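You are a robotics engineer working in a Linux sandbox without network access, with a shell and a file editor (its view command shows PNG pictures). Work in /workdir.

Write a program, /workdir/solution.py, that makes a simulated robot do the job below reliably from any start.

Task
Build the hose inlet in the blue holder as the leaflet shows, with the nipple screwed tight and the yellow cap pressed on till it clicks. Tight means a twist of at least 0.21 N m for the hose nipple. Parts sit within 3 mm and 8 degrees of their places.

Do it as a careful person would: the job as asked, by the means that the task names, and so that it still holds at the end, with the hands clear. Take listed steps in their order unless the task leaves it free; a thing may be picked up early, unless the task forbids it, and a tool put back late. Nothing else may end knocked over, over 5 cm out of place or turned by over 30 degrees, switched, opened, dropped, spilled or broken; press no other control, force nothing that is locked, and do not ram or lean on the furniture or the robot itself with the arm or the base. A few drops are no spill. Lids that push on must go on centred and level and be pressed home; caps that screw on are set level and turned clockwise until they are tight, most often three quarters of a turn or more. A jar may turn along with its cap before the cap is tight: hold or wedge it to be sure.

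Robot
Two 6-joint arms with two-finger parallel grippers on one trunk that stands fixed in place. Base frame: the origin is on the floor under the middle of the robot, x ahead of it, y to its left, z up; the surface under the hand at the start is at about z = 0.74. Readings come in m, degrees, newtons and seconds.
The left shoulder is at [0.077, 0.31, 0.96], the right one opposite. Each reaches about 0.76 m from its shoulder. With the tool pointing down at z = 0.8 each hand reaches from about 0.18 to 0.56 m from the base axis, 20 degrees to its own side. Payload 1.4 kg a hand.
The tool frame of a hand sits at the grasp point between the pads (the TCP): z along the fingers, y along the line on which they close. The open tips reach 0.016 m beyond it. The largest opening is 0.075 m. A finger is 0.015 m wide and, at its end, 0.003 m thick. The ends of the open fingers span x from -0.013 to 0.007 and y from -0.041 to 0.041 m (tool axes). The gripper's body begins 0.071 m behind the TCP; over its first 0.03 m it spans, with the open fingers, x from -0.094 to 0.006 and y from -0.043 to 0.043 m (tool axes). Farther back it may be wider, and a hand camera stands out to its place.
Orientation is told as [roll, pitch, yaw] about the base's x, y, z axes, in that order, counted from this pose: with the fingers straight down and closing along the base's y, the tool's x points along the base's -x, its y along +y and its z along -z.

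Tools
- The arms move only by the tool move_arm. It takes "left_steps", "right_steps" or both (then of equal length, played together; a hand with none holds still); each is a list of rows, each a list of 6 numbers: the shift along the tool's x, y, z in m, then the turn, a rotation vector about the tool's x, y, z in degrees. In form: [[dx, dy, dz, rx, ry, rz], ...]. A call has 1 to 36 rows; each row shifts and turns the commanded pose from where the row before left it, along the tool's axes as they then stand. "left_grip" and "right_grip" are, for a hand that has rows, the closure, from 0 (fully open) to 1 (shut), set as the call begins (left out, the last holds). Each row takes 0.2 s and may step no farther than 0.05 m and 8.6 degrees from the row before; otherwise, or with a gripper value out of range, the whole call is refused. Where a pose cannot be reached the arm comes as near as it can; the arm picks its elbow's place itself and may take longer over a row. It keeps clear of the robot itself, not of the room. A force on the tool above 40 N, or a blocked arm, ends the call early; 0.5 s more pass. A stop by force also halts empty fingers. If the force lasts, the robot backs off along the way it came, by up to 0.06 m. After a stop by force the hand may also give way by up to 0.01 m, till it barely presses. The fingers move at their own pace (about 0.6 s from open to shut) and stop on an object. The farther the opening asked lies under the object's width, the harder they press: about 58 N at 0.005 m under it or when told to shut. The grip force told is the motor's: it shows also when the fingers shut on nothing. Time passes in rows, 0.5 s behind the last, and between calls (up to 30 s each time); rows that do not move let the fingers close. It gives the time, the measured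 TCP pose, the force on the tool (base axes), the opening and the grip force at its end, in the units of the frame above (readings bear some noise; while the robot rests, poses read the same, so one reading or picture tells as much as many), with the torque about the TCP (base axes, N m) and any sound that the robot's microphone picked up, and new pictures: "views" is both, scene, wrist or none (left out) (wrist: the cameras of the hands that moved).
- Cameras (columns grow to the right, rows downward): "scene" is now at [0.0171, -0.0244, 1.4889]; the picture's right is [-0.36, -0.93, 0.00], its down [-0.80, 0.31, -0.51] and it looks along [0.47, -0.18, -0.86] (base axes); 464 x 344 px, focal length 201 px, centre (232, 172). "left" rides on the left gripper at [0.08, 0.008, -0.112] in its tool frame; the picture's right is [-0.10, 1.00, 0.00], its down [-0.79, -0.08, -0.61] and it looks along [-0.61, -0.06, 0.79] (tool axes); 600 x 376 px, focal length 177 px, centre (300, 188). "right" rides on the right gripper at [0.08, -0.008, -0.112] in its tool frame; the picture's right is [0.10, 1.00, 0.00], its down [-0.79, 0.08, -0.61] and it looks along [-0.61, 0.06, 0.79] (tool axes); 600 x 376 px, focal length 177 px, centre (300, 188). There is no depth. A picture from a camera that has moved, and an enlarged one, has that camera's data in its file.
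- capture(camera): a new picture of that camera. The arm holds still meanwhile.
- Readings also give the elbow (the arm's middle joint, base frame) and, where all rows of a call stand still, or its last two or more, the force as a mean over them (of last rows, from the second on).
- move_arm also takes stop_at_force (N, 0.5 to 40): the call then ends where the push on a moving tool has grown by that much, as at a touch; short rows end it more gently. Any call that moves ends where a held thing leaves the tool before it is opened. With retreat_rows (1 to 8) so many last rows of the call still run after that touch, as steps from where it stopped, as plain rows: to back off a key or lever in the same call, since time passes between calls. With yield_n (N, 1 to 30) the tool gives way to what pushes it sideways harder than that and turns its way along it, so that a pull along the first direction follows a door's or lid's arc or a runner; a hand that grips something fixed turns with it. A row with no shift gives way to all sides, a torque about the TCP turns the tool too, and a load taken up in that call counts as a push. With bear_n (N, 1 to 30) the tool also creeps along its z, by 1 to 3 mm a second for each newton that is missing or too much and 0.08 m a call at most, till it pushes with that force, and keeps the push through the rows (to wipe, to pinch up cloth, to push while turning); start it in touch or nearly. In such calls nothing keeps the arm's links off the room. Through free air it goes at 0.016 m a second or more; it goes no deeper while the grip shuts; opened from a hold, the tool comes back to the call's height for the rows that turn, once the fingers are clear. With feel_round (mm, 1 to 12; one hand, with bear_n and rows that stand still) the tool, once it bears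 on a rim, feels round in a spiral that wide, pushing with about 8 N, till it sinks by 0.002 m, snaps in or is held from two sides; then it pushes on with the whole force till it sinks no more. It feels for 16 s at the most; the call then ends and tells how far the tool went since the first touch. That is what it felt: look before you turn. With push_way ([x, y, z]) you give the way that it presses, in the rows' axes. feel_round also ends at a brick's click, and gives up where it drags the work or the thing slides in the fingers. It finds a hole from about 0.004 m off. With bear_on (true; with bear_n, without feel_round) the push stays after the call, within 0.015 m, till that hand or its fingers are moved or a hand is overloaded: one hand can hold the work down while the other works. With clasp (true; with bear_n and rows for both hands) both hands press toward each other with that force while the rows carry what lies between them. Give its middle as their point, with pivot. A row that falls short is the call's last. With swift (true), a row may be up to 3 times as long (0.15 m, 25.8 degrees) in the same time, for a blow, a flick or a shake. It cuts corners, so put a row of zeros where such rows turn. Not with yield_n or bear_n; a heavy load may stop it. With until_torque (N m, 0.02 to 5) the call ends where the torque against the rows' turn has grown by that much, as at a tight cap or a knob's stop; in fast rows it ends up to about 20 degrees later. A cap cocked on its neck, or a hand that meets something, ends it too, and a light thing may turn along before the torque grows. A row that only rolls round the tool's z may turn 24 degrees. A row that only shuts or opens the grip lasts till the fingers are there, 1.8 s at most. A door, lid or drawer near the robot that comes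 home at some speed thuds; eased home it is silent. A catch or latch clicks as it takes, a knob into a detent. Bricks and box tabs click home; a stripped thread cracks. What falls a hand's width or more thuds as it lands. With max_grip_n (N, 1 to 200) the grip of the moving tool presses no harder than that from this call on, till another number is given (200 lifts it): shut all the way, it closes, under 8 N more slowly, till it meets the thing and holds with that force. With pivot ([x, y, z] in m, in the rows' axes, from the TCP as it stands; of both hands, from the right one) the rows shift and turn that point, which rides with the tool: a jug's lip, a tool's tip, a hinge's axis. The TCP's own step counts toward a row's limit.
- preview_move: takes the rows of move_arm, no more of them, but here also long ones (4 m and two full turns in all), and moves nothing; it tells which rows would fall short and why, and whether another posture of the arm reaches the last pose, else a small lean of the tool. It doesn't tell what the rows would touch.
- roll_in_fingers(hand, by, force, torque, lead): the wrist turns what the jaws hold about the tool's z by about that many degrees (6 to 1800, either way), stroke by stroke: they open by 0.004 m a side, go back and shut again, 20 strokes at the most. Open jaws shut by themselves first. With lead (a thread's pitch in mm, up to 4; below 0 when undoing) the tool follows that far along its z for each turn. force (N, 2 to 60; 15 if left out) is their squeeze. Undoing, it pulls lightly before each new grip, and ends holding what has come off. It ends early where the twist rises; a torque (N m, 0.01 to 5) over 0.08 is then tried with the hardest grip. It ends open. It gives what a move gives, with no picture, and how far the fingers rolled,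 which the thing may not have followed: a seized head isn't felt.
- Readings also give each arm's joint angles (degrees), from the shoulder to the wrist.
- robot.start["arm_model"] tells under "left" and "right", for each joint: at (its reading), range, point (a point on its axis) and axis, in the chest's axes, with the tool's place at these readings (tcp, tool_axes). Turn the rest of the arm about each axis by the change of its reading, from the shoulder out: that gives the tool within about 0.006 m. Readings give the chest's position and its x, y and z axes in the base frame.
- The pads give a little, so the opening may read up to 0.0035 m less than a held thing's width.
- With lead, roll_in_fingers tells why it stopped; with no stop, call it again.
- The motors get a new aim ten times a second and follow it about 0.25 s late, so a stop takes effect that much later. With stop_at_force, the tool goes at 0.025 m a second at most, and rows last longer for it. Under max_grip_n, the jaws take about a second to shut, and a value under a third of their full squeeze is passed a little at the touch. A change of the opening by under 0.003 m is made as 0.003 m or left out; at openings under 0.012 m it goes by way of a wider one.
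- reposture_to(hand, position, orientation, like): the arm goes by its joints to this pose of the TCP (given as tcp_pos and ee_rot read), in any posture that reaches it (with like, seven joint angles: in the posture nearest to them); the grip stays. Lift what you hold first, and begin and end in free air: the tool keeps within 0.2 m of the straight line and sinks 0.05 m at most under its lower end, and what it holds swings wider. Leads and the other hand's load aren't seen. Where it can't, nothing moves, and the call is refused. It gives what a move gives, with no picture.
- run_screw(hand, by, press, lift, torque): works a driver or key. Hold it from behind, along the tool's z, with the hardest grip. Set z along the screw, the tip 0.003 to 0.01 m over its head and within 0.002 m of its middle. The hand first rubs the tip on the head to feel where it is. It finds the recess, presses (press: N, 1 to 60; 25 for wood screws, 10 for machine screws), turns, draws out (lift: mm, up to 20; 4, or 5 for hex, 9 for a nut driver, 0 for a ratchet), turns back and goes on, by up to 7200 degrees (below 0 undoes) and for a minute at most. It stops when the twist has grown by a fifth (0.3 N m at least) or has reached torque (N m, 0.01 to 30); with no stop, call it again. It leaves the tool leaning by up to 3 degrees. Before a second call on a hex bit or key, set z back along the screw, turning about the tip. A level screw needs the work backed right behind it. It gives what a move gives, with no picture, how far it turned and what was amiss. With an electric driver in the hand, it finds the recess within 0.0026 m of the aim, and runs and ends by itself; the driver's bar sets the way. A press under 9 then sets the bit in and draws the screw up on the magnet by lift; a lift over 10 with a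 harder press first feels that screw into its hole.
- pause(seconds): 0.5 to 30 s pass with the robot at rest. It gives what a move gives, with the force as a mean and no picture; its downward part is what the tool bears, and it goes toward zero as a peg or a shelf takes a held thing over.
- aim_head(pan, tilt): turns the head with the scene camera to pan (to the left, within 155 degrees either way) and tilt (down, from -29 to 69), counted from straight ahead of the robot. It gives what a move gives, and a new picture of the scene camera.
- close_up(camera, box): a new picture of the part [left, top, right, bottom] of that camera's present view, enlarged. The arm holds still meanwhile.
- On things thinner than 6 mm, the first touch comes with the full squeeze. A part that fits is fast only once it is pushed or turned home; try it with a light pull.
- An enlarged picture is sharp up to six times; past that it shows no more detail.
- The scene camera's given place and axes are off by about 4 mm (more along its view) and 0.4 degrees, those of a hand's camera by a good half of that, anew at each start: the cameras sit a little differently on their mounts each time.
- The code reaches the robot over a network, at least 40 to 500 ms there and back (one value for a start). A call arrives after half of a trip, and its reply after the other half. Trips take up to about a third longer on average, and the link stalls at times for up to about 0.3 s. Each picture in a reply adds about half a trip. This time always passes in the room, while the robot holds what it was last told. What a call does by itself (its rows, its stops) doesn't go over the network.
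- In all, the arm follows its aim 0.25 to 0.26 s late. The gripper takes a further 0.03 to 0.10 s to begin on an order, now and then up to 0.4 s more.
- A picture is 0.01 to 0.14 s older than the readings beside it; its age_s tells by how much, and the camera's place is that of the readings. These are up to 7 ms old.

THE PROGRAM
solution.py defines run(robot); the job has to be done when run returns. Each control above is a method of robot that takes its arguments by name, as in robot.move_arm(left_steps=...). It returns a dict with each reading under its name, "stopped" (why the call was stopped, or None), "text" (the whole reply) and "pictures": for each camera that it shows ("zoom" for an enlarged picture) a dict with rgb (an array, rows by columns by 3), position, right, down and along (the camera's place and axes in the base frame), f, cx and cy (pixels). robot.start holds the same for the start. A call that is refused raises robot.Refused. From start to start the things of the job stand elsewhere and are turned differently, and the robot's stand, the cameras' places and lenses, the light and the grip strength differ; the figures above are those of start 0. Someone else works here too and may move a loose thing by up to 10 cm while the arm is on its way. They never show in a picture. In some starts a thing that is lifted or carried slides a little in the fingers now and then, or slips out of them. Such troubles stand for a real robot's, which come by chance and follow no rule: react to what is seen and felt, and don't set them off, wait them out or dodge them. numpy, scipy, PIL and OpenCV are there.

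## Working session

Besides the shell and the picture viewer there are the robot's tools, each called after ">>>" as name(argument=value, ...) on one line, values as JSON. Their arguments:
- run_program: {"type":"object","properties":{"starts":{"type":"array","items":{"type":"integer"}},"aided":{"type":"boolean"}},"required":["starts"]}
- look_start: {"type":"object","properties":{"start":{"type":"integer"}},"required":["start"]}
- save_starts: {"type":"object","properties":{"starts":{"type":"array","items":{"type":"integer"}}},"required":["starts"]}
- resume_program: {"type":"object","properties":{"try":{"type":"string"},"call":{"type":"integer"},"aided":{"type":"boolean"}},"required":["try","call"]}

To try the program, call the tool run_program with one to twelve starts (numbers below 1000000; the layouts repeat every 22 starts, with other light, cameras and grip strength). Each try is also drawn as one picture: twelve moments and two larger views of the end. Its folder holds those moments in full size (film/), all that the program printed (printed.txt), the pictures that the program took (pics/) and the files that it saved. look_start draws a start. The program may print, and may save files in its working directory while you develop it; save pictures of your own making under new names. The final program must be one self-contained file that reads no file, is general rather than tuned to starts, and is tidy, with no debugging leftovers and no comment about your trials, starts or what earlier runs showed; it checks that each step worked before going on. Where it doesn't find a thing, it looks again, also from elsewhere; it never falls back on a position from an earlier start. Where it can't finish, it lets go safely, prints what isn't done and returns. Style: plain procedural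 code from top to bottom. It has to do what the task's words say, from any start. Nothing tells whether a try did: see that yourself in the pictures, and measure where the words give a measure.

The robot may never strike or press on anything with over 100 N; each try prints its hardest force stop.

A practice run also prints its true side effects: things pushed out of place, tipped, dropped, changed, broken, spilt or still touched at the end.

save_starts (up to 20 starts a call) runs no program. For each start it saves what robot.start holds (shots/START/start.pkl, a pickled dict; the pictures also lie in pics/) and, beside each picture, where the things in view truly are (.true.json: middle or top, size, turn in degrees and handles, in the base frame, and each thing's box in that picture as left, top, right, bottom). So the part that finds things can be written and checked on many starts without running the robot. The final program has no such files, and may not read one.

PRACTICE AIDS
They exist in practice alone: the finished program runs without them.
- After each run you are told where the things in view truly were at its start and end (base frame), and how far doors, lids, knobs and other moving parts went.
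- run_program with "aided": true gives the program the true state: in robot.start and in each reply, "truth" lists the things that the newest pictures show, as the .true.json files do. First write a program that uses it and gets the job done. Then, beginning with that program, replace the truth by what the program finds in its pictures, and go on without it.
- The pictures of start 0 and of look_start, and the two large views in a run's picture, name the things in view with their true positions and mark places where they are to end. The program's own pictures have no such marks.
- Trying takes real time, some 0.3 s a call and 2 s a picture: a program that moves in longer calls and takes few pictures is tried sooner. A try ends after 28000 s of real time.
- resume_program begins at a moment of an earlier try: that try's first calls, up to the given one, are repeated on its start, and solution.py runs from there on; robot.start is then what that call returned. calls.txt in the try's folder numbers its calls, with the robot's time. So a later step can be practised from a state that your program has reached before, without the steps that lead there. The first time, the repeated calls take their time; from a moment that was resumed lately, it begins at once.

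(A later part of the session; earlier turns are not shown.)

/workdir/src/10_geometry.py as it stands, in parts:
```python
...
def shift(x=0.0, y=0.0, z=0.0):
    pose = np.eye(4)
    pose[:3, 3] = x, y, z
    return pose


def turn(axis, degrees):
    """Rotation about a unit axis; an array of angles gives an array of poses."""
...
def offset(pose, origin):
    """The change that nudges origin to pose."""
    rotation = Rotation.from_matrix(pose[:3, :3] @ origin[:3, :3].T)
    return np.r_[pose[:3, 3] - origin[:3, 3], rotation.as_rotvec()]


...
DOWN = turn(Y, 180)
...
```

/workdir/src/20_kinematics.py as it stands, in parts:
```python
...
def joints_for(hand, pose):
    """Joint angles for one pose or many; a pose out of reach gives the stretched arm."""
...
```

```bash
cd /workdir; cat > dev/mk.sh <<'E'
cd /workdir; cat src/*.py dev/tools.py > dev/sol.py
E
sh dev/mk.sh; cat > /tmp/a.py <<'E'
import sys; sys.path.insert(0,'/workdir/dev')
from sol import *
D=pickle.load(open('runs/009_start4/log.pkl','rb'))
st=pickle.load(open('shots/4/start.pkl','rb'))
def rd(r,h):
    a,b,c=r[h+'_ee_rot']; return shift(*r[h+'_tcp_pos'])@turn(Z,c)@turn(Y,b)@turn(X,a)@DOWN
h='right'; A=rd(st,h); t=0
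for i,(n,k,r) in enumerate(D['log'][:62]):
    if n=='move_arm' and h+'_steps' in k:
        A0=A
        for row in k[h+'_steps']:
            T=shift(*row[:3]); T[:3,:3]=Rotation.from_rotvec(row[3:],degrees=True).as_matrix(); A=A@T
        q=joints_for(h,rd(r,h))
        if i>19: print(i,len(k[h+'_steps']),round(r['t']-t,1),'dAim',(joints_for(h,A)-joints_for(h,A0)).round(2),'dq',(q-q0).round(2),'lag',(joints_for(h,A)-q).round(2),(offset(A,rd(r,h))*1000)[:3].round(1))
        q0=q
    t=r.get('t',t)
E
python3 /tmp/a.py
```

```text
20 7 2.6 dAim [-16.66  10.41 -13.39   3.1    0.09 -21.84] dq [-16.81  10.02 -13.84   2.92   0.06 -21.71] lag [ 0.12  0.18  0.07  0.17  0.03 -0.24] [-1.7 -0.1 -1.6]
21 1 1.0 dAim [ 0.21  0.3   0.24  0.15  0.1  -0.28] dq [ 0.3   0.49  0.36  0.16  0.18 -0.2 ] lag [ 0.03 -0.01 -0.05  0.16 -0.05 -0.32] [-0.5 -0.1  0.4]
22 1 1.0 dAim [-0.3  -0.61 -0.49  0.   -0.2  -0.07] dq [-0.07 -0.44 -0.4  -0.05 -0.22 -0.37] lag [-0.2  -0.18 -0.14  0.22 -0.03 -0.02] [ 0.9 -1.3  2.1]
23 1 1.0 dAim [-0.05  0.44  0.36  0.03  0.12  0.42] dq [-0.15  0.36 -0.36  0.69  0.12  0.35] lag [-0.11 -0.1   0.58 -0.44 -0.03  0.05] [-0.1 -0.9 -1.7]
24 1 1.1 dAim [ 0.29 -0.39  0.49 -0.66 -0.09 -0.21] dq [ 0.03 -0.01  0.55 -0.74 -0.1   0.03] lag [ 0.15 -0.48  0.53 -0.37 -0.02 -0.2 ] [-0.3  1.2  1.6]
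26 8 2.7 dAim [ -1.03  -4.86   8.5  -13.12 -11.53 -49.86] dq [ -0.71  -4.79   8.9  -13.38 -11.53 -49.75] lag [-0.17 -0.55  0.13 -0.11 -0.02 -0.31] [ 2.  -0.8  4.3]
27 1 1.0 dAim [-0.17 -0.56  0.32 -0.2  -0.07 -0.31] dq [-0.05 -0.79  0.75 -0.55  0.08 -0.48] lag [-0.28 -0.31 -0.3   0.24 -0.17 -0.14] [ 2.1 -1.3  4.1]
28 1 0.9 dAim [-0.11  0.58 -0.63  0.41 -0.13  0.38] dq [-0.21 -0.   -0.05  0.18 -0.23  0.15] lag [-0.19  0.27 -0.88  0.47 -0.07  0.09] [ 2.  -0.6  1.6]
29 1 1.0 dAim [ 0.37  0.25 -0.59  0.23  0.17  0.  ] dq [ 0.23  0.26 -1.52  0.74  0.04  0.15] lag [-0.04  0.26  0.06 -0.04  0.06 -0.06] [-0.4 -0.9 -2.6]
30 1 1.0 dAim [-0.29 -0.    0.94 -0.51  0.06 -0.2 ] dq [-0.26  0.08  1.19 -0.68  0.03 -0.2 ] lag [-0.07  0.18 -0.19  0.13  0.09 -0.06] [ 0.4 -0.9 -0.8]
32 8 2.7 dAim [  1.14 -24.02  53.98 -60.67  11.53  50.09] dq [  1.1  -23.65  54.01 -60.68  11.6   49.92] lag [-0.03 -0.19 -0.22  0.14  0.02  0.11] [1.4 0.4 2.5]
33 1 1.0 dAim [-0.14 -0.28 -0.22  0.12  0.    0.11] dq [-0.19 -0.04 -0.29  0.43 -0.09  0.01] lag [ 0.02 -0.43 -0.15 -0.17  0.12  0.21] [2.3 1.2 4.9]
34 1 0.9 dAim [ 0.16 -0.16  0.13 -0.3   0.11  0.11] dq [ 0.17 -0.13  0.01  0.02  0.12  0.13] lag [ 0.01 -0.46 -0.02 -0.48  0.11  0.2 ] [2.7 1.3 5.1]
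35 1 1.0 dAim [ 0.   -0.    0.06 -0.32 -0.    0.  ] dq [-0.07 -0.11  0.11 -0.7  -0.05 -0.05] lag [ 0.08 -0.35 -0.07 -0.1   0.16  0.25] [1.3 1.2 3.6]
36 1 0.9 dAim [ 0.06  0.57 -0.08  0.43  0.04  0.03] dq [ 0.1   0.05  0.06 -0.01 -0.03  0.07] lag [ 0.03  0.17 -0.21  0.34  0.23  0.21] [-0.2 -0.3 -1.1]
38 8 2.8 dAim [  0.86  23.61 -53.93  60.75  11.44  49.72] dq [  0.82  23.57 -54.1   61.11  11.4   49.55] lag [ 0.08  0.21 -0.03 -0.02  0.27  0.38] [-0.1  0.1 -1.7]
39 1 0.9 dAim [ 0.08  0.21 -0.1  -0.03  0.27  0.38] dq [ 0.19  0.27 -0.24  0.02  0.35  0.56] lag [-0.03  0.15  0.11 -0.08  0.19  0.2 ] [-0.1 -0.9 -1.9]
40 1 1.0 dAim [-0.11 -0.58  0.22 -0.05 -0.33 -0.3 ] dq [-0.08 -0.11 -0.06  0.18  0.01  0.02] lag [-0.06 -0.31  0.39 -0.3  -0.15 -0.12] [ 0.1 -0.1  0.9]
41 1 1.1 dAim [-0.03  0.52  0.26 -0.22 -0.09 -0.2 ] dq [ 0.08  0.06  0.79 -0.58 -0.19 -0.34] lag [-0.17  0.14 -0.13  0.06 -0.04  0.02] [ 0.7 -1.2 -0.7]
42 1 1.1 dAim [-0.11 -0.   -0.51  0.35  0.27  0.3 ] dq [-0.14 -0.05 -0.28  0.12  0.13  0.39] lag [-0.13  0.19 -0.37  0.29  0.1  -0.07] [ 0.8 -1.3 -0. ]
44 10 3.1 dAim [  2.62  10.86 -13.07  -8.29 -11.71 -50.15] dq [  2.31  10.74 -13.3   -7.86 -11.75 -49.89] lag [ 0.18  0.31 -0.14 -0.14  0.13 -0.33] [-0.4  1.2 -2.1]
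45 1 1.0 dAim [ 0.18  0.31 -0.18 -0.14  0.13 -0.33] dq [ 0.26  0.23  0.24 -0.66  0.19 -0.5 ] lag [ 0.1   0.39 -0.56  0.37  0.08 -0.16] [-0.5  0.5 -1.2]
46 1 0.9 dAim [-0.26  0.08 -0.37  0.51 -0.18  0.38] dq [-0.12  0.07 -0.22  0.35 -0.03  0.16] lag [-0.03  0.4  -0.71  0.53 -0.07  0.06] [-0.1 -0.1 -0.6]
47 1 1.0 dAim [ 0.13 -0.   -0.16  0.16  0.   -0.  ] dq [ 0.06  0.39 -0.46  0.46 -0.08  0.05] lag [ 0.04  0.01 -0.42  0.23  0.01  0.  ] [0.6 0.8 1.9]
48 1 1.0 dAim [-0.   -0.73  0.61 -0.34  0.14 -0.11] dq [ 0.09 -0.45  0.06  0.19  0.2  -0.01] lag [-0.05 -0.27  0.14 -0.29 -0.05 -0.1 ] [1.4 0.4 2.2]
50 6 2.3 dAim [ -4.74  -0.05   1.41  -9.99 -20.78 -32.58] dq [ -4.63  -0.67   1.86 -10.35 -20.63 -32.4 ] lag [-0.16  0.35 -0.32  0.06 -0.21 -0.27] [ 0.9 -0.9 -1.6]
51 1 1.0 dAim [-0.15  0.35 -0.43  0.28 -0.2  -0.28] dq [-0.17  0.15  0.03 -0.28 -0.24 -0.41] lag [-0.14  0.55 -0.78  0.62 -0.17 -0.14] [ 0.2 -1.1 -1.9]
52 1 0.9 dAim [ 0.    0.21 -0.36  0.35  0.23  0.3 ] dq [-0.    0.31 -0.56  0.43 -0.06  0.01] lag [-0.13  0.44 -0.58  0.55  0.12  0.16] [ 0.1 -1.8 -2. ]
53 1 1.0 dAim [ 0.   -0.86  0.82 -0.44  0.1   0.13] dq [ 0.01 -0.44  1.24 -0.47  0.28  0.35] lag [-0.14  0.02 -1.    0.58 -0.06 -0.06] [ 2.6 -0.2  4.9]
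54 1 0.9 dAim [ 0.    0.72 -1.04  0.4  -0.22 -0.26] dq [-0.12 -0.02 -0.23 -0.09 -0.27 -0.2 ] lag [-0.02  0.76 -1.82  1.06 -0.01 -0.12] [1.8 0.6 1.3]
56 5 2.1 dAim [  4.84 -12.78  29.22 -27.54  20.78  32.74] dq [  4.81 -11.59  27.49 -26.51  20.8   32.54] lag [ 0.01 -0.43 -0.09  0.03 -0.02  0.07] [1.2 1.  4.8]
57 1 1.0 dAim [-0.   -0.43 -1.    0.41 -0.    0.08] dq [-0.03 -0.34 -1.02  0.56 -0.15  0.05] lag [ 0.04 -0.51 -0.07 -0.11  0.13  0.1 ] [1.8 1.2 6. ]
58 1 1.0 dAim [ 0.05 -0.08  0.92 -0.52  0.13 -0.  ] dq [-0.04 -0.11  0.73 -0.42  0.07 -0.03] lag [ 0.12 -0.48  0.12 -0.21  0.19  0.12] [0.8 1.5 4.7]
59 1 1.0 dAim [ 0.08  0.91  0.19 -0.09  0.06  0.05] dq [ 0.06  0.09  0.52 -0.31 -0.03 -0.03] lag [ 0.14  0.34 -0.22  0.    0.28  0.2 ] [-0.3  0.8 -2.1]
60 1 1.0 dAim [-0.   -0.81 -0.65  0.36  0.08  0.08] dq [ 0.18 -0.09 -0.74  0.22  0.19  0.2 ] lag [-0.03 -0.38 -0.13  0.14  0.17  0.08] [ 1.4 -0.   4.4]
```

```bash
cd /workdir; ls; ls src dev runs; wc -l src/*.py dev/*.py
```

```text
dev
mont.py
pics
runs
shots
solution.py
src
start0
dev:
base.py
exp1.py
finger.pkl
fit_finger.py
fit_holder.py
fit_holder2.py
holder_obs.pkl
k.py
kin.py
mk.sh
sol.py
tools.py
vis.py

runs:
002_start0
003_start0
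004_start0
005_start0
005_start1
005_start2
005_start3
005_start4
005_start5
005_start6
005_start7
005_start8
005_start9
006_start1
007_start1
008_start1
008_start2
008_start6
008_start8
009_start0
009_start2
009_start4
009_start9

src:
10_geometry.py
20_kinematics.py
30_shapes.py
40_vision.py
50_calibration.py
60_motion.py
   80 src/10_geometry.py
   46 src/20_kinematics.py
   46 src/30_shapes.py
  165 src/40_vision.py
  147 src/50_calibration.py
   75 src/60_motion.py
   46 dev/base.py
   43 dev/exp1.py
   35 dev/fit_finger.py
   48 dev/fit_holder.py
   37 dev/fit_holder2.py
  293 dev/k.py
   76 dev/kin.py
  595 dev/sol.py
   36 dev/tools.py
  171 dev/vis.py
 1939 total
```

```bash
cd /workdir; cat src/10_geometry.py src/20_kinematics.py src/30_shapes.py
```

```text
"""Builds the hose inlet: elbow, strainer, gasket, nipple and cap, in the leaflet's order.

The bolted-down holder serves as a calibration target for both arms and all cameras. Parts are
located by fitting their outlines to enlarged pictures. Poses are 4 x 4 matrices in metres;
angles are in degrees, and the dimensions of the parts in millimetres.
"""
import cv2
import numpy as np
from numpy.linalg import inv, norm
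from scipy.spatial.transform import Rotation

TABLE = 0.74
X, Y, Z = np.eye(3)
S = {}


class Trouble(Exception):
    """A step that cannot be carried out."""


# ---------------------------------------------------------------- poses

def shift(x=0.0, y=0.0, z=0.0):
    pose = np.eye(4)
    pose[:3, 3] = x, y, z
    return pose


def turn(axis, degrees):
    """Rotation about a unit axis; an array of angles gives an array of poses."""
    angle = np.radians(degrees)[..., None, None]
    cross = np.cross(np.eye(3), axis)
    pose = np.zeros(angle.shape[:-2] + (4, 4))
    pose[..., :3, :3] = np.eye(3) + np.sin(angle) * cross + (1 - np.cos(angle)) * cross @ cross
    pose[..., 3, 3] = 1
    return pose


def carry(pose, points):
    return np.asarray(points, float) @ np.swapaxes(pose[..., :3, :3], -1, -2) + (
        pose[:3, 3] if pose.ndim == 2 else pose[..., None, :3, 3])


def nudged(pose, change):
    """The pose shifted by change[:3] and turned about its own origin by change[3:] (radians)."""
    moved = shift(*(pose[:3, 3] + change[:3]))
    moved[:3, :3] = cv2.Rodrigues(np.asarray(change[3:], float))[0] @ pose[:3, :3]
    return moved


def offset(pose, origin):
    """The change that nudges origin to pose."""
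    rotation = Rotation.from_matrix(pose[:3, :3] @ origin[:3, :3].T)
    return np.r_[pose[:3, 3] - origin[:3, 3], rotation.as_rotvec()]


def spread(millimetres, degrees):
    return np.r_[np.ones(3) * millimetres / 1000, np.radians(np.ones(3) * degrees)]


def heading(vector):
    return np.degrees(np.arctan2(vector[..., 1], vector[..., 0]))


def angle_between(a, b):
    return np.degrees(np.arccos(np.clip(a @ b / norm(a) / norm(b), -1, 1)))


def wrapped(degrees, period=360):
    return (degrees + period / 2) % period - period / 2


DOWN = turn(Y, 180)


def hand_pose(position, yaw, tilt=0.0):
    """Fingers down, then tilted so that they point away from the hand's camera."""
    return shift(*position) @ turn(Z, yaw) @ turn(Y, -tilt) @ DOWN


# ---------------------------------------------------------------- arm geometry

SIDE = {'left': 1.0, 'right': -1.0}
LOWEST = np.array([-110.0, -25.0, 24.0, -80.0, 8.0, -118.0])
HIGHEST = np.array([110.0, 105.0, 160.0, 88.0, 172.0, 118.0])
UPPER_ARM, FOREARM, FOREARM_BEND, WRIST = 0.264, 0.2523, 13.75, 0.0738
WRIST_TO_TCP = np.array([0.044, 0.0, 0.1664])


def shoulder(hand):
    return np.array([0.06, 0.3 * SIDE[hand], 0.96])


def tool_pose(hand, q):
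    s = SIDE[hand]
    q = np.moveaxis(q, -1, 0)
    return (shift(*shoulder(hand)) @ turn(Z, -s * q[0]) @ shift(0.02) @ turn(Y, q[1])
            @ shift(z=UPPER_ARM) @ turn(Y, q[2] - FOREARM_BEND) @ shift(z=FOREARM)
            @ turn(Y, q[3] + FOREARM_BEND) @ shift(z=WRIST) @ turn(X, s * (90 - q[4]))
            @ turn(Z, -s * q[5]) @ shift(*WRIST_TO_TCP))


def joints_for(hand, pose):
    """Joint angles for one pose or many; a pose out of reach gives the stretched arm."""
    s = SIDE[hand]
    wrist = pose[..., :3, 3] - pose[..., :3, :3] @ WRIST_TO_TCP - shoulder(hand)
    azimuth = heading(wrist)
    local = turn(Z, -azimuth) @ pose
    pitch = np.arctan2(local[..., 0, 2], local[..., 2, 2]) % (2 * np.pi)
    lean = -np.degrees(np.arcsin(np.clip(local[..., 1, 2], -1, 1)))
    roll = heading((turn(X, -lean) @ turn(Y, -np.degrees(pitch)) @ local)[..., :3, 0])
    out = np.hypot(wrist[..., 0], wrist[..., 1]) - 0.02 - WRIST * np.sin(pitch)
    up = wrist[..., 2] - WRIST * np.cos(pitch)
    cosine = (out ** 2 + up ** 2 - UPPER_ARM ** 2 - FOREARM ** 2) / (2 * UPPER_ARM * FOREARM)
    bend = np.arccos(np.clip(cosine, -1, 1))
    lift = np.arctan2(out, up) - np.arctan2(FOREARM * np.sin(bend), UPPER_ARM + FOREARM * np.cos(bend))
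    lift, bend, pitch = np.degrees(lift), np.degrees(bend) + FOREARM_BEND, np.degrees(pitch)
    return np.stack([-s * azimuth, lift, bend, pitch - lift - bend, 90 - s * lean, -s * roll], -1)


def leeway(hand, pose):
    """Degrees left to the nearest joint limit; below zero the pose is out of reach."""
    q = joints_for(hand, pose) - joint_error(hand)
    return np.minimum(q - LOWEST, HIGHEST - q).min(-1)


# ---------------------------------------------------------------- shapes
# A solid is convex and given by its corners. A shape is a list of patches:
# (colour, solids whose common outline shows that colour, solids that may hide it).

def turned(*profile, sides=40):
    angles = np.radians(np.arange(sides) * 360 / sides)
    return np.vstack([np.c_[r * np.cos(angles), r * np.sin(angles), np.full(sides, z)]
                      for r, z in profile]) / 1000


def block(x, y, z, bevel=0.0):
    low, high = np.array([x, y, z], float).T
    signs = np.array([[i, j, k] for i in (-1, 1) for j in (-1, 1) for k in (-1, 1)])
    halves = [(high - low) / 2 - bevel * (1 - axis) for axis in np.eye(3)[:3 if bevel else 1]]
    return np.vstack([(low + high) / 2 + signs * half for half in halves]) / 1000


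def holder_shape():
    nest = block((-20.63, 20.63), (-20.63, 20.63), (8, 32.08))
    places = [np.array([x, y, 0]) / 1000 for x in (-46, 46) for y in (-29, 29)]
    heads = [turned((4.6, 8.9), (4.6, 12.3), sides=6) + place for place in places]
    shape = [('grey', [block((-54.91, 54.91), (-37.84, 37.84), (4.76, 8), 1.53)], [nest] + heads),
             ('blue', [nest], []),
             ('light', [block((-22.15, 22.15), (-34.63, -23.37), (8.35, 8.36))], [nest])]
    return shape + [('light', [turned((6.02, 8.89), sides=24) + place], [nest, head])
                    for place, head in zip(places, heads)]


def finger_solids(gap):
    """Both fingers in the tool's frame, from sections (z, x back, x front, y inner, y outer)."""
    sections = [(14.7, -4.1, 5.9, 0.0, 2.78), (10.7, -10.0, 5.9, 0.05, 3.57),
                (-11.55, -28.6, 5.75, 0.66, 7.61), (-26.3, -42.0, 6.1, 1.76, 13.32),
                (-51.3, -61.2, 6.0, 2.06, 23.95), (-71.0, -90.0, 6.0, 2.5, 27.0)]
    solids = []
    for side in (-1, 1):
        rings = [np.array([[x, side * (y + 500 * gap), z] for x, y in (
            (front, inner), (front, outer), (back, inner), (back, inner + 1.5))]) / 1000
            for z, back, front, inner, outer in sections]
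        solids += [np.vstack(pair) for pair in zip(rings, rings[1:])]
    return solids


GRIPPER_BODY = block((-94, 8), (-55, 55), (-110, -64))
HOLDER = holder_shape()
```

```bash
cd /workdir; cat src/40_vision.py src/50_calibration.py src/60_motion.py
```

```text
# ---------------------------------------------------------------- fitting outlines to pictures

def pixels(view, points):
    """Pixel places of points given in the camera's frame."""
    return np.array([view['cx'], view['cy']]) + view['f'] * points[..., :2] / np.maximum(points[..., 2:], 1e-3)


def project(view, points):
    return pixels(view, carry(inv(view['eye']), points))


def on_plane(view, uv, height):
    flat = (np.asarray(uv, float) - [view['cx'], view['cy']]) / view['f']
    rays = np.concatenate([flat, np.ones_like(flat[..., :1])], -1) @ view['eye'][:3, :3].T
    origin = view['eye'][:3, 3]
    return origin + rays * (height - origin[2]) / np.minimum(rays[..., 2:], -1e-3)


def tone(colour, rgb):
    """How much the pixels look like that colour rather than like its surroundings."""
    r, g, b = np.moveaxis(np.log(rgb + np.float32(10)), -1, 0)
    if colour == 'yellow':
        return np.clip(r - b, -0.3, 0.7)
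    if colour == 'blue':
        return 1.5 * np.clip(b - (r + g) / 2, 0.15, 0.8)
    if colour == 'red':
        return np.clip(r - g, 0.0, 0.8)
    if colour == 'grey':
        return -1.5 * np.clip(g - r, 0.0, 0.5)
    if colour == 'black':
        return -np.clip(g - r, 0.1, 0.5) - 0.5 * g
    return (r + g + b) * {'light': 0.23, 'dark': -0.23}[colour]


def hull(uv):
    corners = cv2.convexHull(uv.astype(np.float32), returnPoints=False).ravel()
    sides = np.roll(uv[corners], -1, 0) - uv[corners]
    lengths = np.maximum(norm(sides, axis=1), 1e-9)
    return corners, lengths, np.c_[sides[:, 1], -sides[:, 0]] / lengths[:, None]


def bounds(uv):
    """The half planes that enclose the points, as rows (normal, distance)."""
    corners, lengths, normals = hull(uv)
    return np.c_[normals, -(uv[corners] * normals).sum(1)][lengths > 0.05]


def beyond(planes, uv):
    return (uv @ planes[:, :2].T + planes[:, 2]).max(1) if len(planes) else np.full(len(uv), np.inf)


def outline(view, shape, pose, covers):
    """For each patch, points along its visible outline: (colour, points, pixels, normals)."""
    size = np.array(view['rgb'].shape[1::-1])
    to_eye = inv(view['eye']) @ pose
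    covers = [bounds(project(view, solid)) for solid in covers]
    for colour, solids, fronts in shape:
        flats = [pixels(view, carry(to_eye, solid)) for solid in solids]
        own = [bounds(uv) for uv in flats]
        hiding = covers + [bounds(pixels(view, carry(to_eye, solid))) for solid in fronts]
        for solid, uv, planes in zip(solids, flats, own):
            corners, lengths, normals = hull(uv)
            ends = np.cumsum(lengths)
            along = np.arange(1.0, min(ends[-1], 4000), np.clip(ends[-1] / 80, 2, 4))
            side = np.searchsorted(ends, along)
            back = ((ends[side] - along) / lengths[side])[:, None]
            points = solid[corners[side]] * back + solid[np.roll(corners, -1)[side]] * (1 - back)
            places, normals = pixels(view, carry(to_eye, points)), normals[side]
            keep = ((places > 3) & (places < size - 3)).all(1)
            for other in own:
                if other is not planes:
                    keep &= beyond(other, places + 1.5 * normals) > 1
            for other in hiding:
                keep &= beyond(other, places) > 3
            if keep.any():
                yield colour, points[keep], places[keep], normals[keep]


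def find_edges(image, colour, places, normals, reach):
    """Along each normal: where the colour ends, to a fraction of a pixel, and how clearly."""
    steps = np.arange(-reach - 4, reach + 5, dtype=float)
    profile = 0
    for aside in (-1.3, 0, 1.3):
        line = places + aside * normals[:, ::-1] * [-1, 1] - 0.5
        line = (line[:, None] + steps[:, None] * normals[:, None]).astype(np.float32)
        profile = profile + cv2.remap(image, line, None, cv2.INTER_LINEAR, borderMode=cv2.BORDER_REPLICATE) / 3
    level = tone(colour, profile)
    drop = (level[:, 2:-6] + level[:, 3:-5] - level[:, 5:-3] - level[:, 6:-2]) / 2
    best = np.argmax(drop * (1 - 0.4 * (steps[4:-4] / reach) ** 2), 1)
    rows = np.arange(len(places))
    window = profile[rows[:, None], best[:, None] + np.arange(1, 8)]
    contrast = window[:, -2:].mean(1) - window[:, :2].mean(1)
    slope = np.maximum(np.einsum('ijk,ik->ij', np.diff(window, axis=1), contrast), 0) ** 2 + 1e-9
    distance = steps[4:-4][best] + slope @ np.arange(-2.5, 3) / slope.sum(1)
    return distance, np.clip((drop[rows, best] - 0.08) / 0.15, 0, 1)


def fit(view, shape, guess, doubt, covers=(), reaches=(12, 8, 5, 3, 3)):
    """Fits the shape's pose to the picture's edges. doubt is the guess's standard deviation.

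    Returns the pose, the share of the outline that lies on edges, and the information matrix.
    """
    image = view['rgb'].astype(np.float32)
    to_eye = inv(view['eye'])
    prior = np.diag(doubt ** -2.0)
    pose = guess
    for reach in reaches:
        found = [(points, places, normals, *find_edges(image, colour, places, normals, reach))
                 for colour, points, places, normals in outline(view, shape, pose, covers)]
        if sum(len(patch[0]) for patch in found) < 12:
            return guess, 0.0, prior
        points, places, normals, distance, clear = map(np.concatenate, zip(*found))
        edge = (places * normals).sum(1) + distance
        for scale in (reach / 2, reach / 3, reach / 5):
            placed = carry(pose, points)
            seen = carry(to_eye, placed)
            miss = edge - (pixels(view, seen) * normals).sum(1)
            slope = np.c_[normals, -(normals * seen[:, :2]).sum(1) / seen[:, 2]]
            slope = slope * view['f'] / seen[:, 2:] @ to_eye[:3, :3]
            slope = np.c_[slope, np.cross(placed - pose[:3, 3], slope)]
            weight = clear / (1 + (miss / scale) ** 2) ** 2 / (2 * scale) ** 2
            information = slope.T @ (slope * weight[:, None])
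            pull = slope.T @ (weight * miss) - prior @ offset(pose, guess)
            pose = nudged(pose, np.linalg.solve(information + prior, pull))
    return pose, float(np.mean(clear * (abs(miss) < 1.5))), information


def paint(size, flats):
    picture = np.zeros(size, np.uint8)
    for uv in flats:
        corners = cv2.convexHull(np.clip(uv - 0.5, -3000, 3000).astype(np.float32))
        cv2.fillConvexPoly(picture, np.round(corners * 8).astype(np.int32), 1, shift=3)
    return picture


def match(view, colour, solids, poses, radius, covers=()):
    """Slides the silhouette of each pose over the picture, by up to radius, keeping its height.

    Returns (score, pose) pairs, best first; 1 means all of that colour inside and none around.
    """
    middle = np.vstack(solids).mean(0)
    centre = carry(poses[0], middle)
    per_metre = view['f'] / carry(inv(view['eye']), centre)[2]
    scale = min(1.0, 45 / (per_metre * norm(np.ptp(np.vstack(solids), axis=0))))
    low, high = {'yellow': (0.1, 0.45), 'blue': (0.45, 0.8), 'red': (0.25, 0.5), 'grey': (-0.55, -0.3)}[colour]
    mask = np.clip((tone(colour, view['rgb']) - low) / (high - low), 0, 1)
    hidden = paint(mask.shape, [project(view, solid) for solid in covers])
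    mask = cv2.resize(np.where(hidden, np.float32(0.4), mask), None, fx=scale, fy=scale, interpolation=cv2.INTER_AREA)
    slide = int(radius * per_metre * scale) + 1
    half = 50
    results = []
    for pose in poses:
        centre = carry(pose, middle)
        anchor = project(view, centre) * scale
        inside = paint((2 * half, 2 * half), [project(view, carry(pose, solid)) * scale - anchor + half
                                              for solid in solids])
        around = cv2.dilate(inside, np.ones((7, 7), np.uint8)) - cv2.dilate(inside, np.ones((2, 2), np.uint8))
        kernel = (inside / max(inside.sum(), 1) - around / max(around.sum(), 1)).astype(np.float32)
        window = cv2.warpAffine(mask, np.c_[np.eye(2), half + slide - anchor], (2 * (half + slide),) * 2)
        _, score, _, place = cv2.minMaxLoc(cv2.matchTemplate(window, kernel, cv2.TM_CCORR))
        target = on_plane(view, (anchor + place - slide) / scale, centre[2])
        results.append((score, shift(*(target - centre)) @ pose))
    return sorted(results, key=lambda result: -result[0])


# ---------------------------------------------------------------- calibration
# One Kalman filter holds the holder's place, the error of each camera's mount and, for each
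# joint, a fixed error and a small one (play) that changes when the joint moves.

SLOT = {'holder': slice(0, 3), 'scene': slice(3, 9),
        'left mount': slice(9, 15), 'left fixed': slice(15, 21), 'left play': slice(21, 27),
        'right mount': slice(27, 33), 'right fixed': slice(33, 39), 'right play': slice(39, 45)}
PLAY = np.array([0.13, 0.1, 0.12, 0.18, 0.18, 0.18])


def start_calibration(start):
    arm = np.r_[spread(2.3, 0.25), 1.5, 1.0, 1.0, 2.5, 2.0, 2.0, PLAY]
    S['state'] = np.zeros(45)
    S['covariance'] = np.diag(np.r_[1.0, 1.0, 90.0, spread(5, 0.6), arm, arm] ** 2)
    S['read'], S['joints'], S['gap'], S['mount'], S['aim'], S['lag'] = {}, {}, {}, {}, {}, {}
    note(start)
    for hand in SIDE:
        S['mount'][hand] = inv(S['read'][hand]) @ told_eye(start['pictures'][hand])
        S['aim'][hand] = S['read'][hand]
        S['lag'][hand] = np.outer([-1, 1], [0.15, 0.3, 0.25, 0.1, 0.1, 0.1])


def note(reply):
    """Keeps the readings of a reply."""
    for hand in SIDE:
        q = np.delete(reply[hand + '_joint angles'], 2)
        kept = np.ones(45)
        kept[SLOT[hand + ' play']] = np.exp(-np.maximum(abs(q - S['joints'].get(hand, q)) - 0.1, 0) / 8)
        S['state'] *= kept
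        S['covariance'] *= np.outer(kept, kept)
        play = SLOT[hand + ' play']
        S['covariance'][play, play] += np.diag(PLAY ** 2 * (1 - kept[play] ** 2))
        roll, pitch, yaw = reply[hand + '_ee_rot']
        S['read'][hand] = shift(*reply[hand + '_tcp_pos']) @ turn(Z, yaw) @ turn(Y, pitch) @ turn(X, roll) @ DOWN
        S['joints'][hand] = q
        S['gap'][hand] = reply[hand + '_finger_gap']
    return reply


def told_eye(picture):
    eye = shift(*picture['position'])
    eye[:3, :3] = Rotation.from_matrix(np.array([picture[k] for k in ('right', 'down', 'along')]).T).as_matrix()
    return eye


def joint_error(hand, state=None):
    state = S['state'] if state is None else state
    return state[SLOT[hand + ' fixed']] + state[SLOT[hand + ' play']]


def true_tool(hand, state=None):
    q = S['joints'][hand]
    return tool_pose(hand, q + joint_error(hand, state)) @ inv(tool_pose(hand, q)) @ S['read'][hand]


def true_mount(hand, state=None):
    return nudged(S['mount'][hand], (S['state'] if state is None else state)[SLOT[hand + ' mount']])


def true_eye(camera, state=None):
    if camera == 'scene':
        return nudged(S['head'], (S['state'] if state is None else state)[SLOT['scene']])
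    return true_tool(camera, state) @ true_mount(camera, state)


def holder_pose(state=None):
    x, y, yaw = (S['state'] if state is None else state)[SLOT['holder']]
    return shift(x, y, TABLE) @ turn(Z, yaw)


def learn(mismatch, information, floor):
    """Updates the filter so that mismatch(state), a measured pose against its model, vanishes."""
    noise = inv(information + 1e-3 * np.eye(6)) + np.diag(floor ** 2)
    before, covariance = S['state'], S['covariance']
    state = before
    for _ in range(2):
        miss = mismatch(state)
        slope = np.array([mismatch(state + 1e-5 * axis) - miss for axis in np.eye(45)]).T / 1e-5
        gain = covariance @ slope.T @ inv(slope @ covariance @ slope.T + noise)
        state = before - gain @ (miss + slope @ (before - state))
    keep = np.eye(45) - gain @ slope
    S['state'], S['covariance'] = state, keep @ covariance @ keep.T + gain @ noise @ gain.T


# ---------------------------------------------------------------- looking

def look(camera, point, width):
    """An enlarged picture that shows about width metres around the point."""
    lens = dict(S['lens'][camera], eye=true_eye(camera))
    size = np.array(lens['rgb'].shape[1::-1])
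    depth = max(carry(inv(lens['eye']), point)[2], 0.03)
    box = size * np.clip(lens['f'] * width / depth / size[1], 1 / 6, 1)
    corner = np.clip(project(lens, point) - box / 2, 0, size - box)
    reply = S['robot'].close_up(camera=camera, box=[int(round(v)) for v in np.r_[corner, corner + box]])
    view = dict(reply['pictures']['zoom'], camera=camera)
    if camera != 'scene':
        S['read'][camera] = told_eye(view) @ inv(S['mount'][camera])
    view['eye'] = true_eye(camera)
    return view


def hand_solids(hand):
    """What of the hand, and in it, may hide things from a camera."""
    solids = finger_solids(S['gap'][hand]) + [GRIPPER_BODY]
    if S['held'].get(hand):
        name, pose = S['held'][hand]
        solids += [carry(pose, solid) for solid in SOLIDS[name]]
    return [carry(true_tool(hand), solid) for solid in solids]


def thing_solids(but=None):
    return [carry(pose, solid) for name, pose in S['things'].items() if name != but for solid in SOLIDS[name]]


def sight_holder(camera, view=None, rough=False):
    """Corrects the calibration by a picture of the holder; tells whether it was seen."""
    guess = holder_pose()
    view = view or look(camera, carry(guess, [0, 0, 0.015]), 0.17 if rough else 0.125)
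    covers = [] if camera == 'scene' else hand_solids(camera)
    covers += [carry(guess @ pose, solid) for name, pose in S['built'].items() for solid in SOLIDS[name]]
    if rough:
        guess = match(view, 'blue', HOLDER[1][1], [guess], 0.05, covers)[0][1]
    reaches = (24, 16, 10, 6, 4, 3) if rough else (12, 8, 5, 3, 3)
    pose, quality, information = fit(view, HOLDER, guess, spread(10, 5), covers, reaches)
    trace('holder', view, HOLDER, pose, covers, quality, offset(pose, holder_pose()))
    if quality < 0.6:
        return False
    seen = inv(view['eye']) @ pose
    learn(lambda state: offset(true_eye(camera, state) @ seen, holder_pose(state)), information, spread(0.1, 0.06))
    view['eye'] = true_eye(camera)
    return True


def sight_fingers(hand):
    """Finds where the hand's camera sits by the outline of the open fingers."""
    view = look(hand, carry(true_tool(hand), [0, 0, -0.008]), 0.1)
    view['eye'] = true_mount(hand)
    shape = [('black', finger_solids(S['gap'][hand]), [block((-95, 20), (-90, 90), (-120, -50))])]
    pose, quality, information = fit(view, shape, np.eye(4), spread(3, 0.3), (), (24, 16, 10, 6, 4, 3))
    trace('fingers', view, shape, pose, (), quality, offset(pose, np.eye(4)))
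    if quality < 0.7:
        return False
    seen = inv(view['eye']) @ pose
    learn(lambda state: offset(true_mount(hand, state) @ seen, np.eye(4)), information, spread(0.15, 0.15))
    return True


# ---------------------------------------------------------------- moving

STILL = [0.0] * 6


def rows_through(poses):
    """The rows of move_arm that lead from each pose to the next."""
    steps = [inv(a) @ b for a, b in zip(poses, poses[1:])]
    return [np.r_[step[:3, 3], np.degrees(offset(step, np.eye(4))[3:])].tolist() for step in steps]


def straight(start, end, pace=0.03):
    change = offset(end, start)
    count = int(max(norm(change[:3]) / pace, np.degrees(norm(change[3:])) / 7)) + 1
    return [nudged(start, change * (k + 1) / count) for k in range(count)]


def by_joints(hand, start, end, pace=0.04):
    a, b = joints_for(hand, start), joints_for(hand, end)
    for count in range(1, 200):
        poses = tool_pose(hand, np.linspace(a, b, count + 1))
        steps = inv(poses[:-1]) @ poses[1:]
        cosines = (np.trace(steps[:, :3, :3], axis1=1, axis2=2) - 1) / 2
        if norm(steps[:, :3, 3], axis=1).max() < pace and cosines.min() > np.cos(np.radians(7.5)):
            return list(poses[1:])
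    raise Trouble('no path between two postures')


def play(hand, poses, **options):
    """Commands the poses (as the motors count them) in turn."""
    while poses:
        batch, poses = poses[:36], poses[36:]
        rows = rows_through([S['aim'][hand]] + batch)
        reply = note(S['robot'].move_arm(**{hand + '_steps': rows}, **options))
        S['aim'][hand] = batch[-1]
        if reply['stopped'] or 'out of reach' in reply['text']:
            S['aim'][hand] = S['read'][hand]
            break
    return reply


def as_read(hand, pose):
    """What the motors read when the tool truly has this pose."""
    return tool_pose(hand, joints_for(hand, pose) - joint_error(hand))


def settle(hand, goal, within=0.0005, tries=6):
    """Works the tool onto the goal against the joints' friction; tells how far off it is left."""
    lag = S['lag'][hand]
    for _ in range(tries):
        miss = offset(goal, true_tool(hand))
        if norm(miss[:3]) < within and norm(miss[3:]) < np.radians(0.6):
            break
        before = joints_for(hand, S['read'][hand])
        wanted = joints_for(hand, goal) - joints_for(hand, true_tool(hand))
        ahead = joints_for(hand, S['aim'][hand]) - before
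        rising = (wanted > 0).astype(int)
        lead = lag[rising, range(6)]
        lead = np.where(rising, np.maximum(lead, ahead), np.minimum(lead, ahead))
        aim = before + np.where(abs(wanted) > 0.025, wanted + lead, ahead)
        play(hand, straight(S['aim'][hand], tool_pose(hand, aim)))
        after = joints_for(hand, S['read'][hand])
        moved = (after - before) * np.sign(wanted) > 0.05
        lag[rising, range(6)] += 0.5 * moved * (np.clip(aim - after, -1.5, 1.5) - lag[rising, range(6)])
    return norm(offset(goal, true_tool(hand))[:3])


def set_gap(hand, gap, **options):
    return play(hand, [S['aim'][hand]], **{hand + '_grip': float(np.clip(1 - gap / 0.075, 0, 1))}, **options)


def park_pose(hand):
    return hand_pose((0.2, 0.55 * SIDE[hand], 0.97), 45 * SIDE[hand])
```

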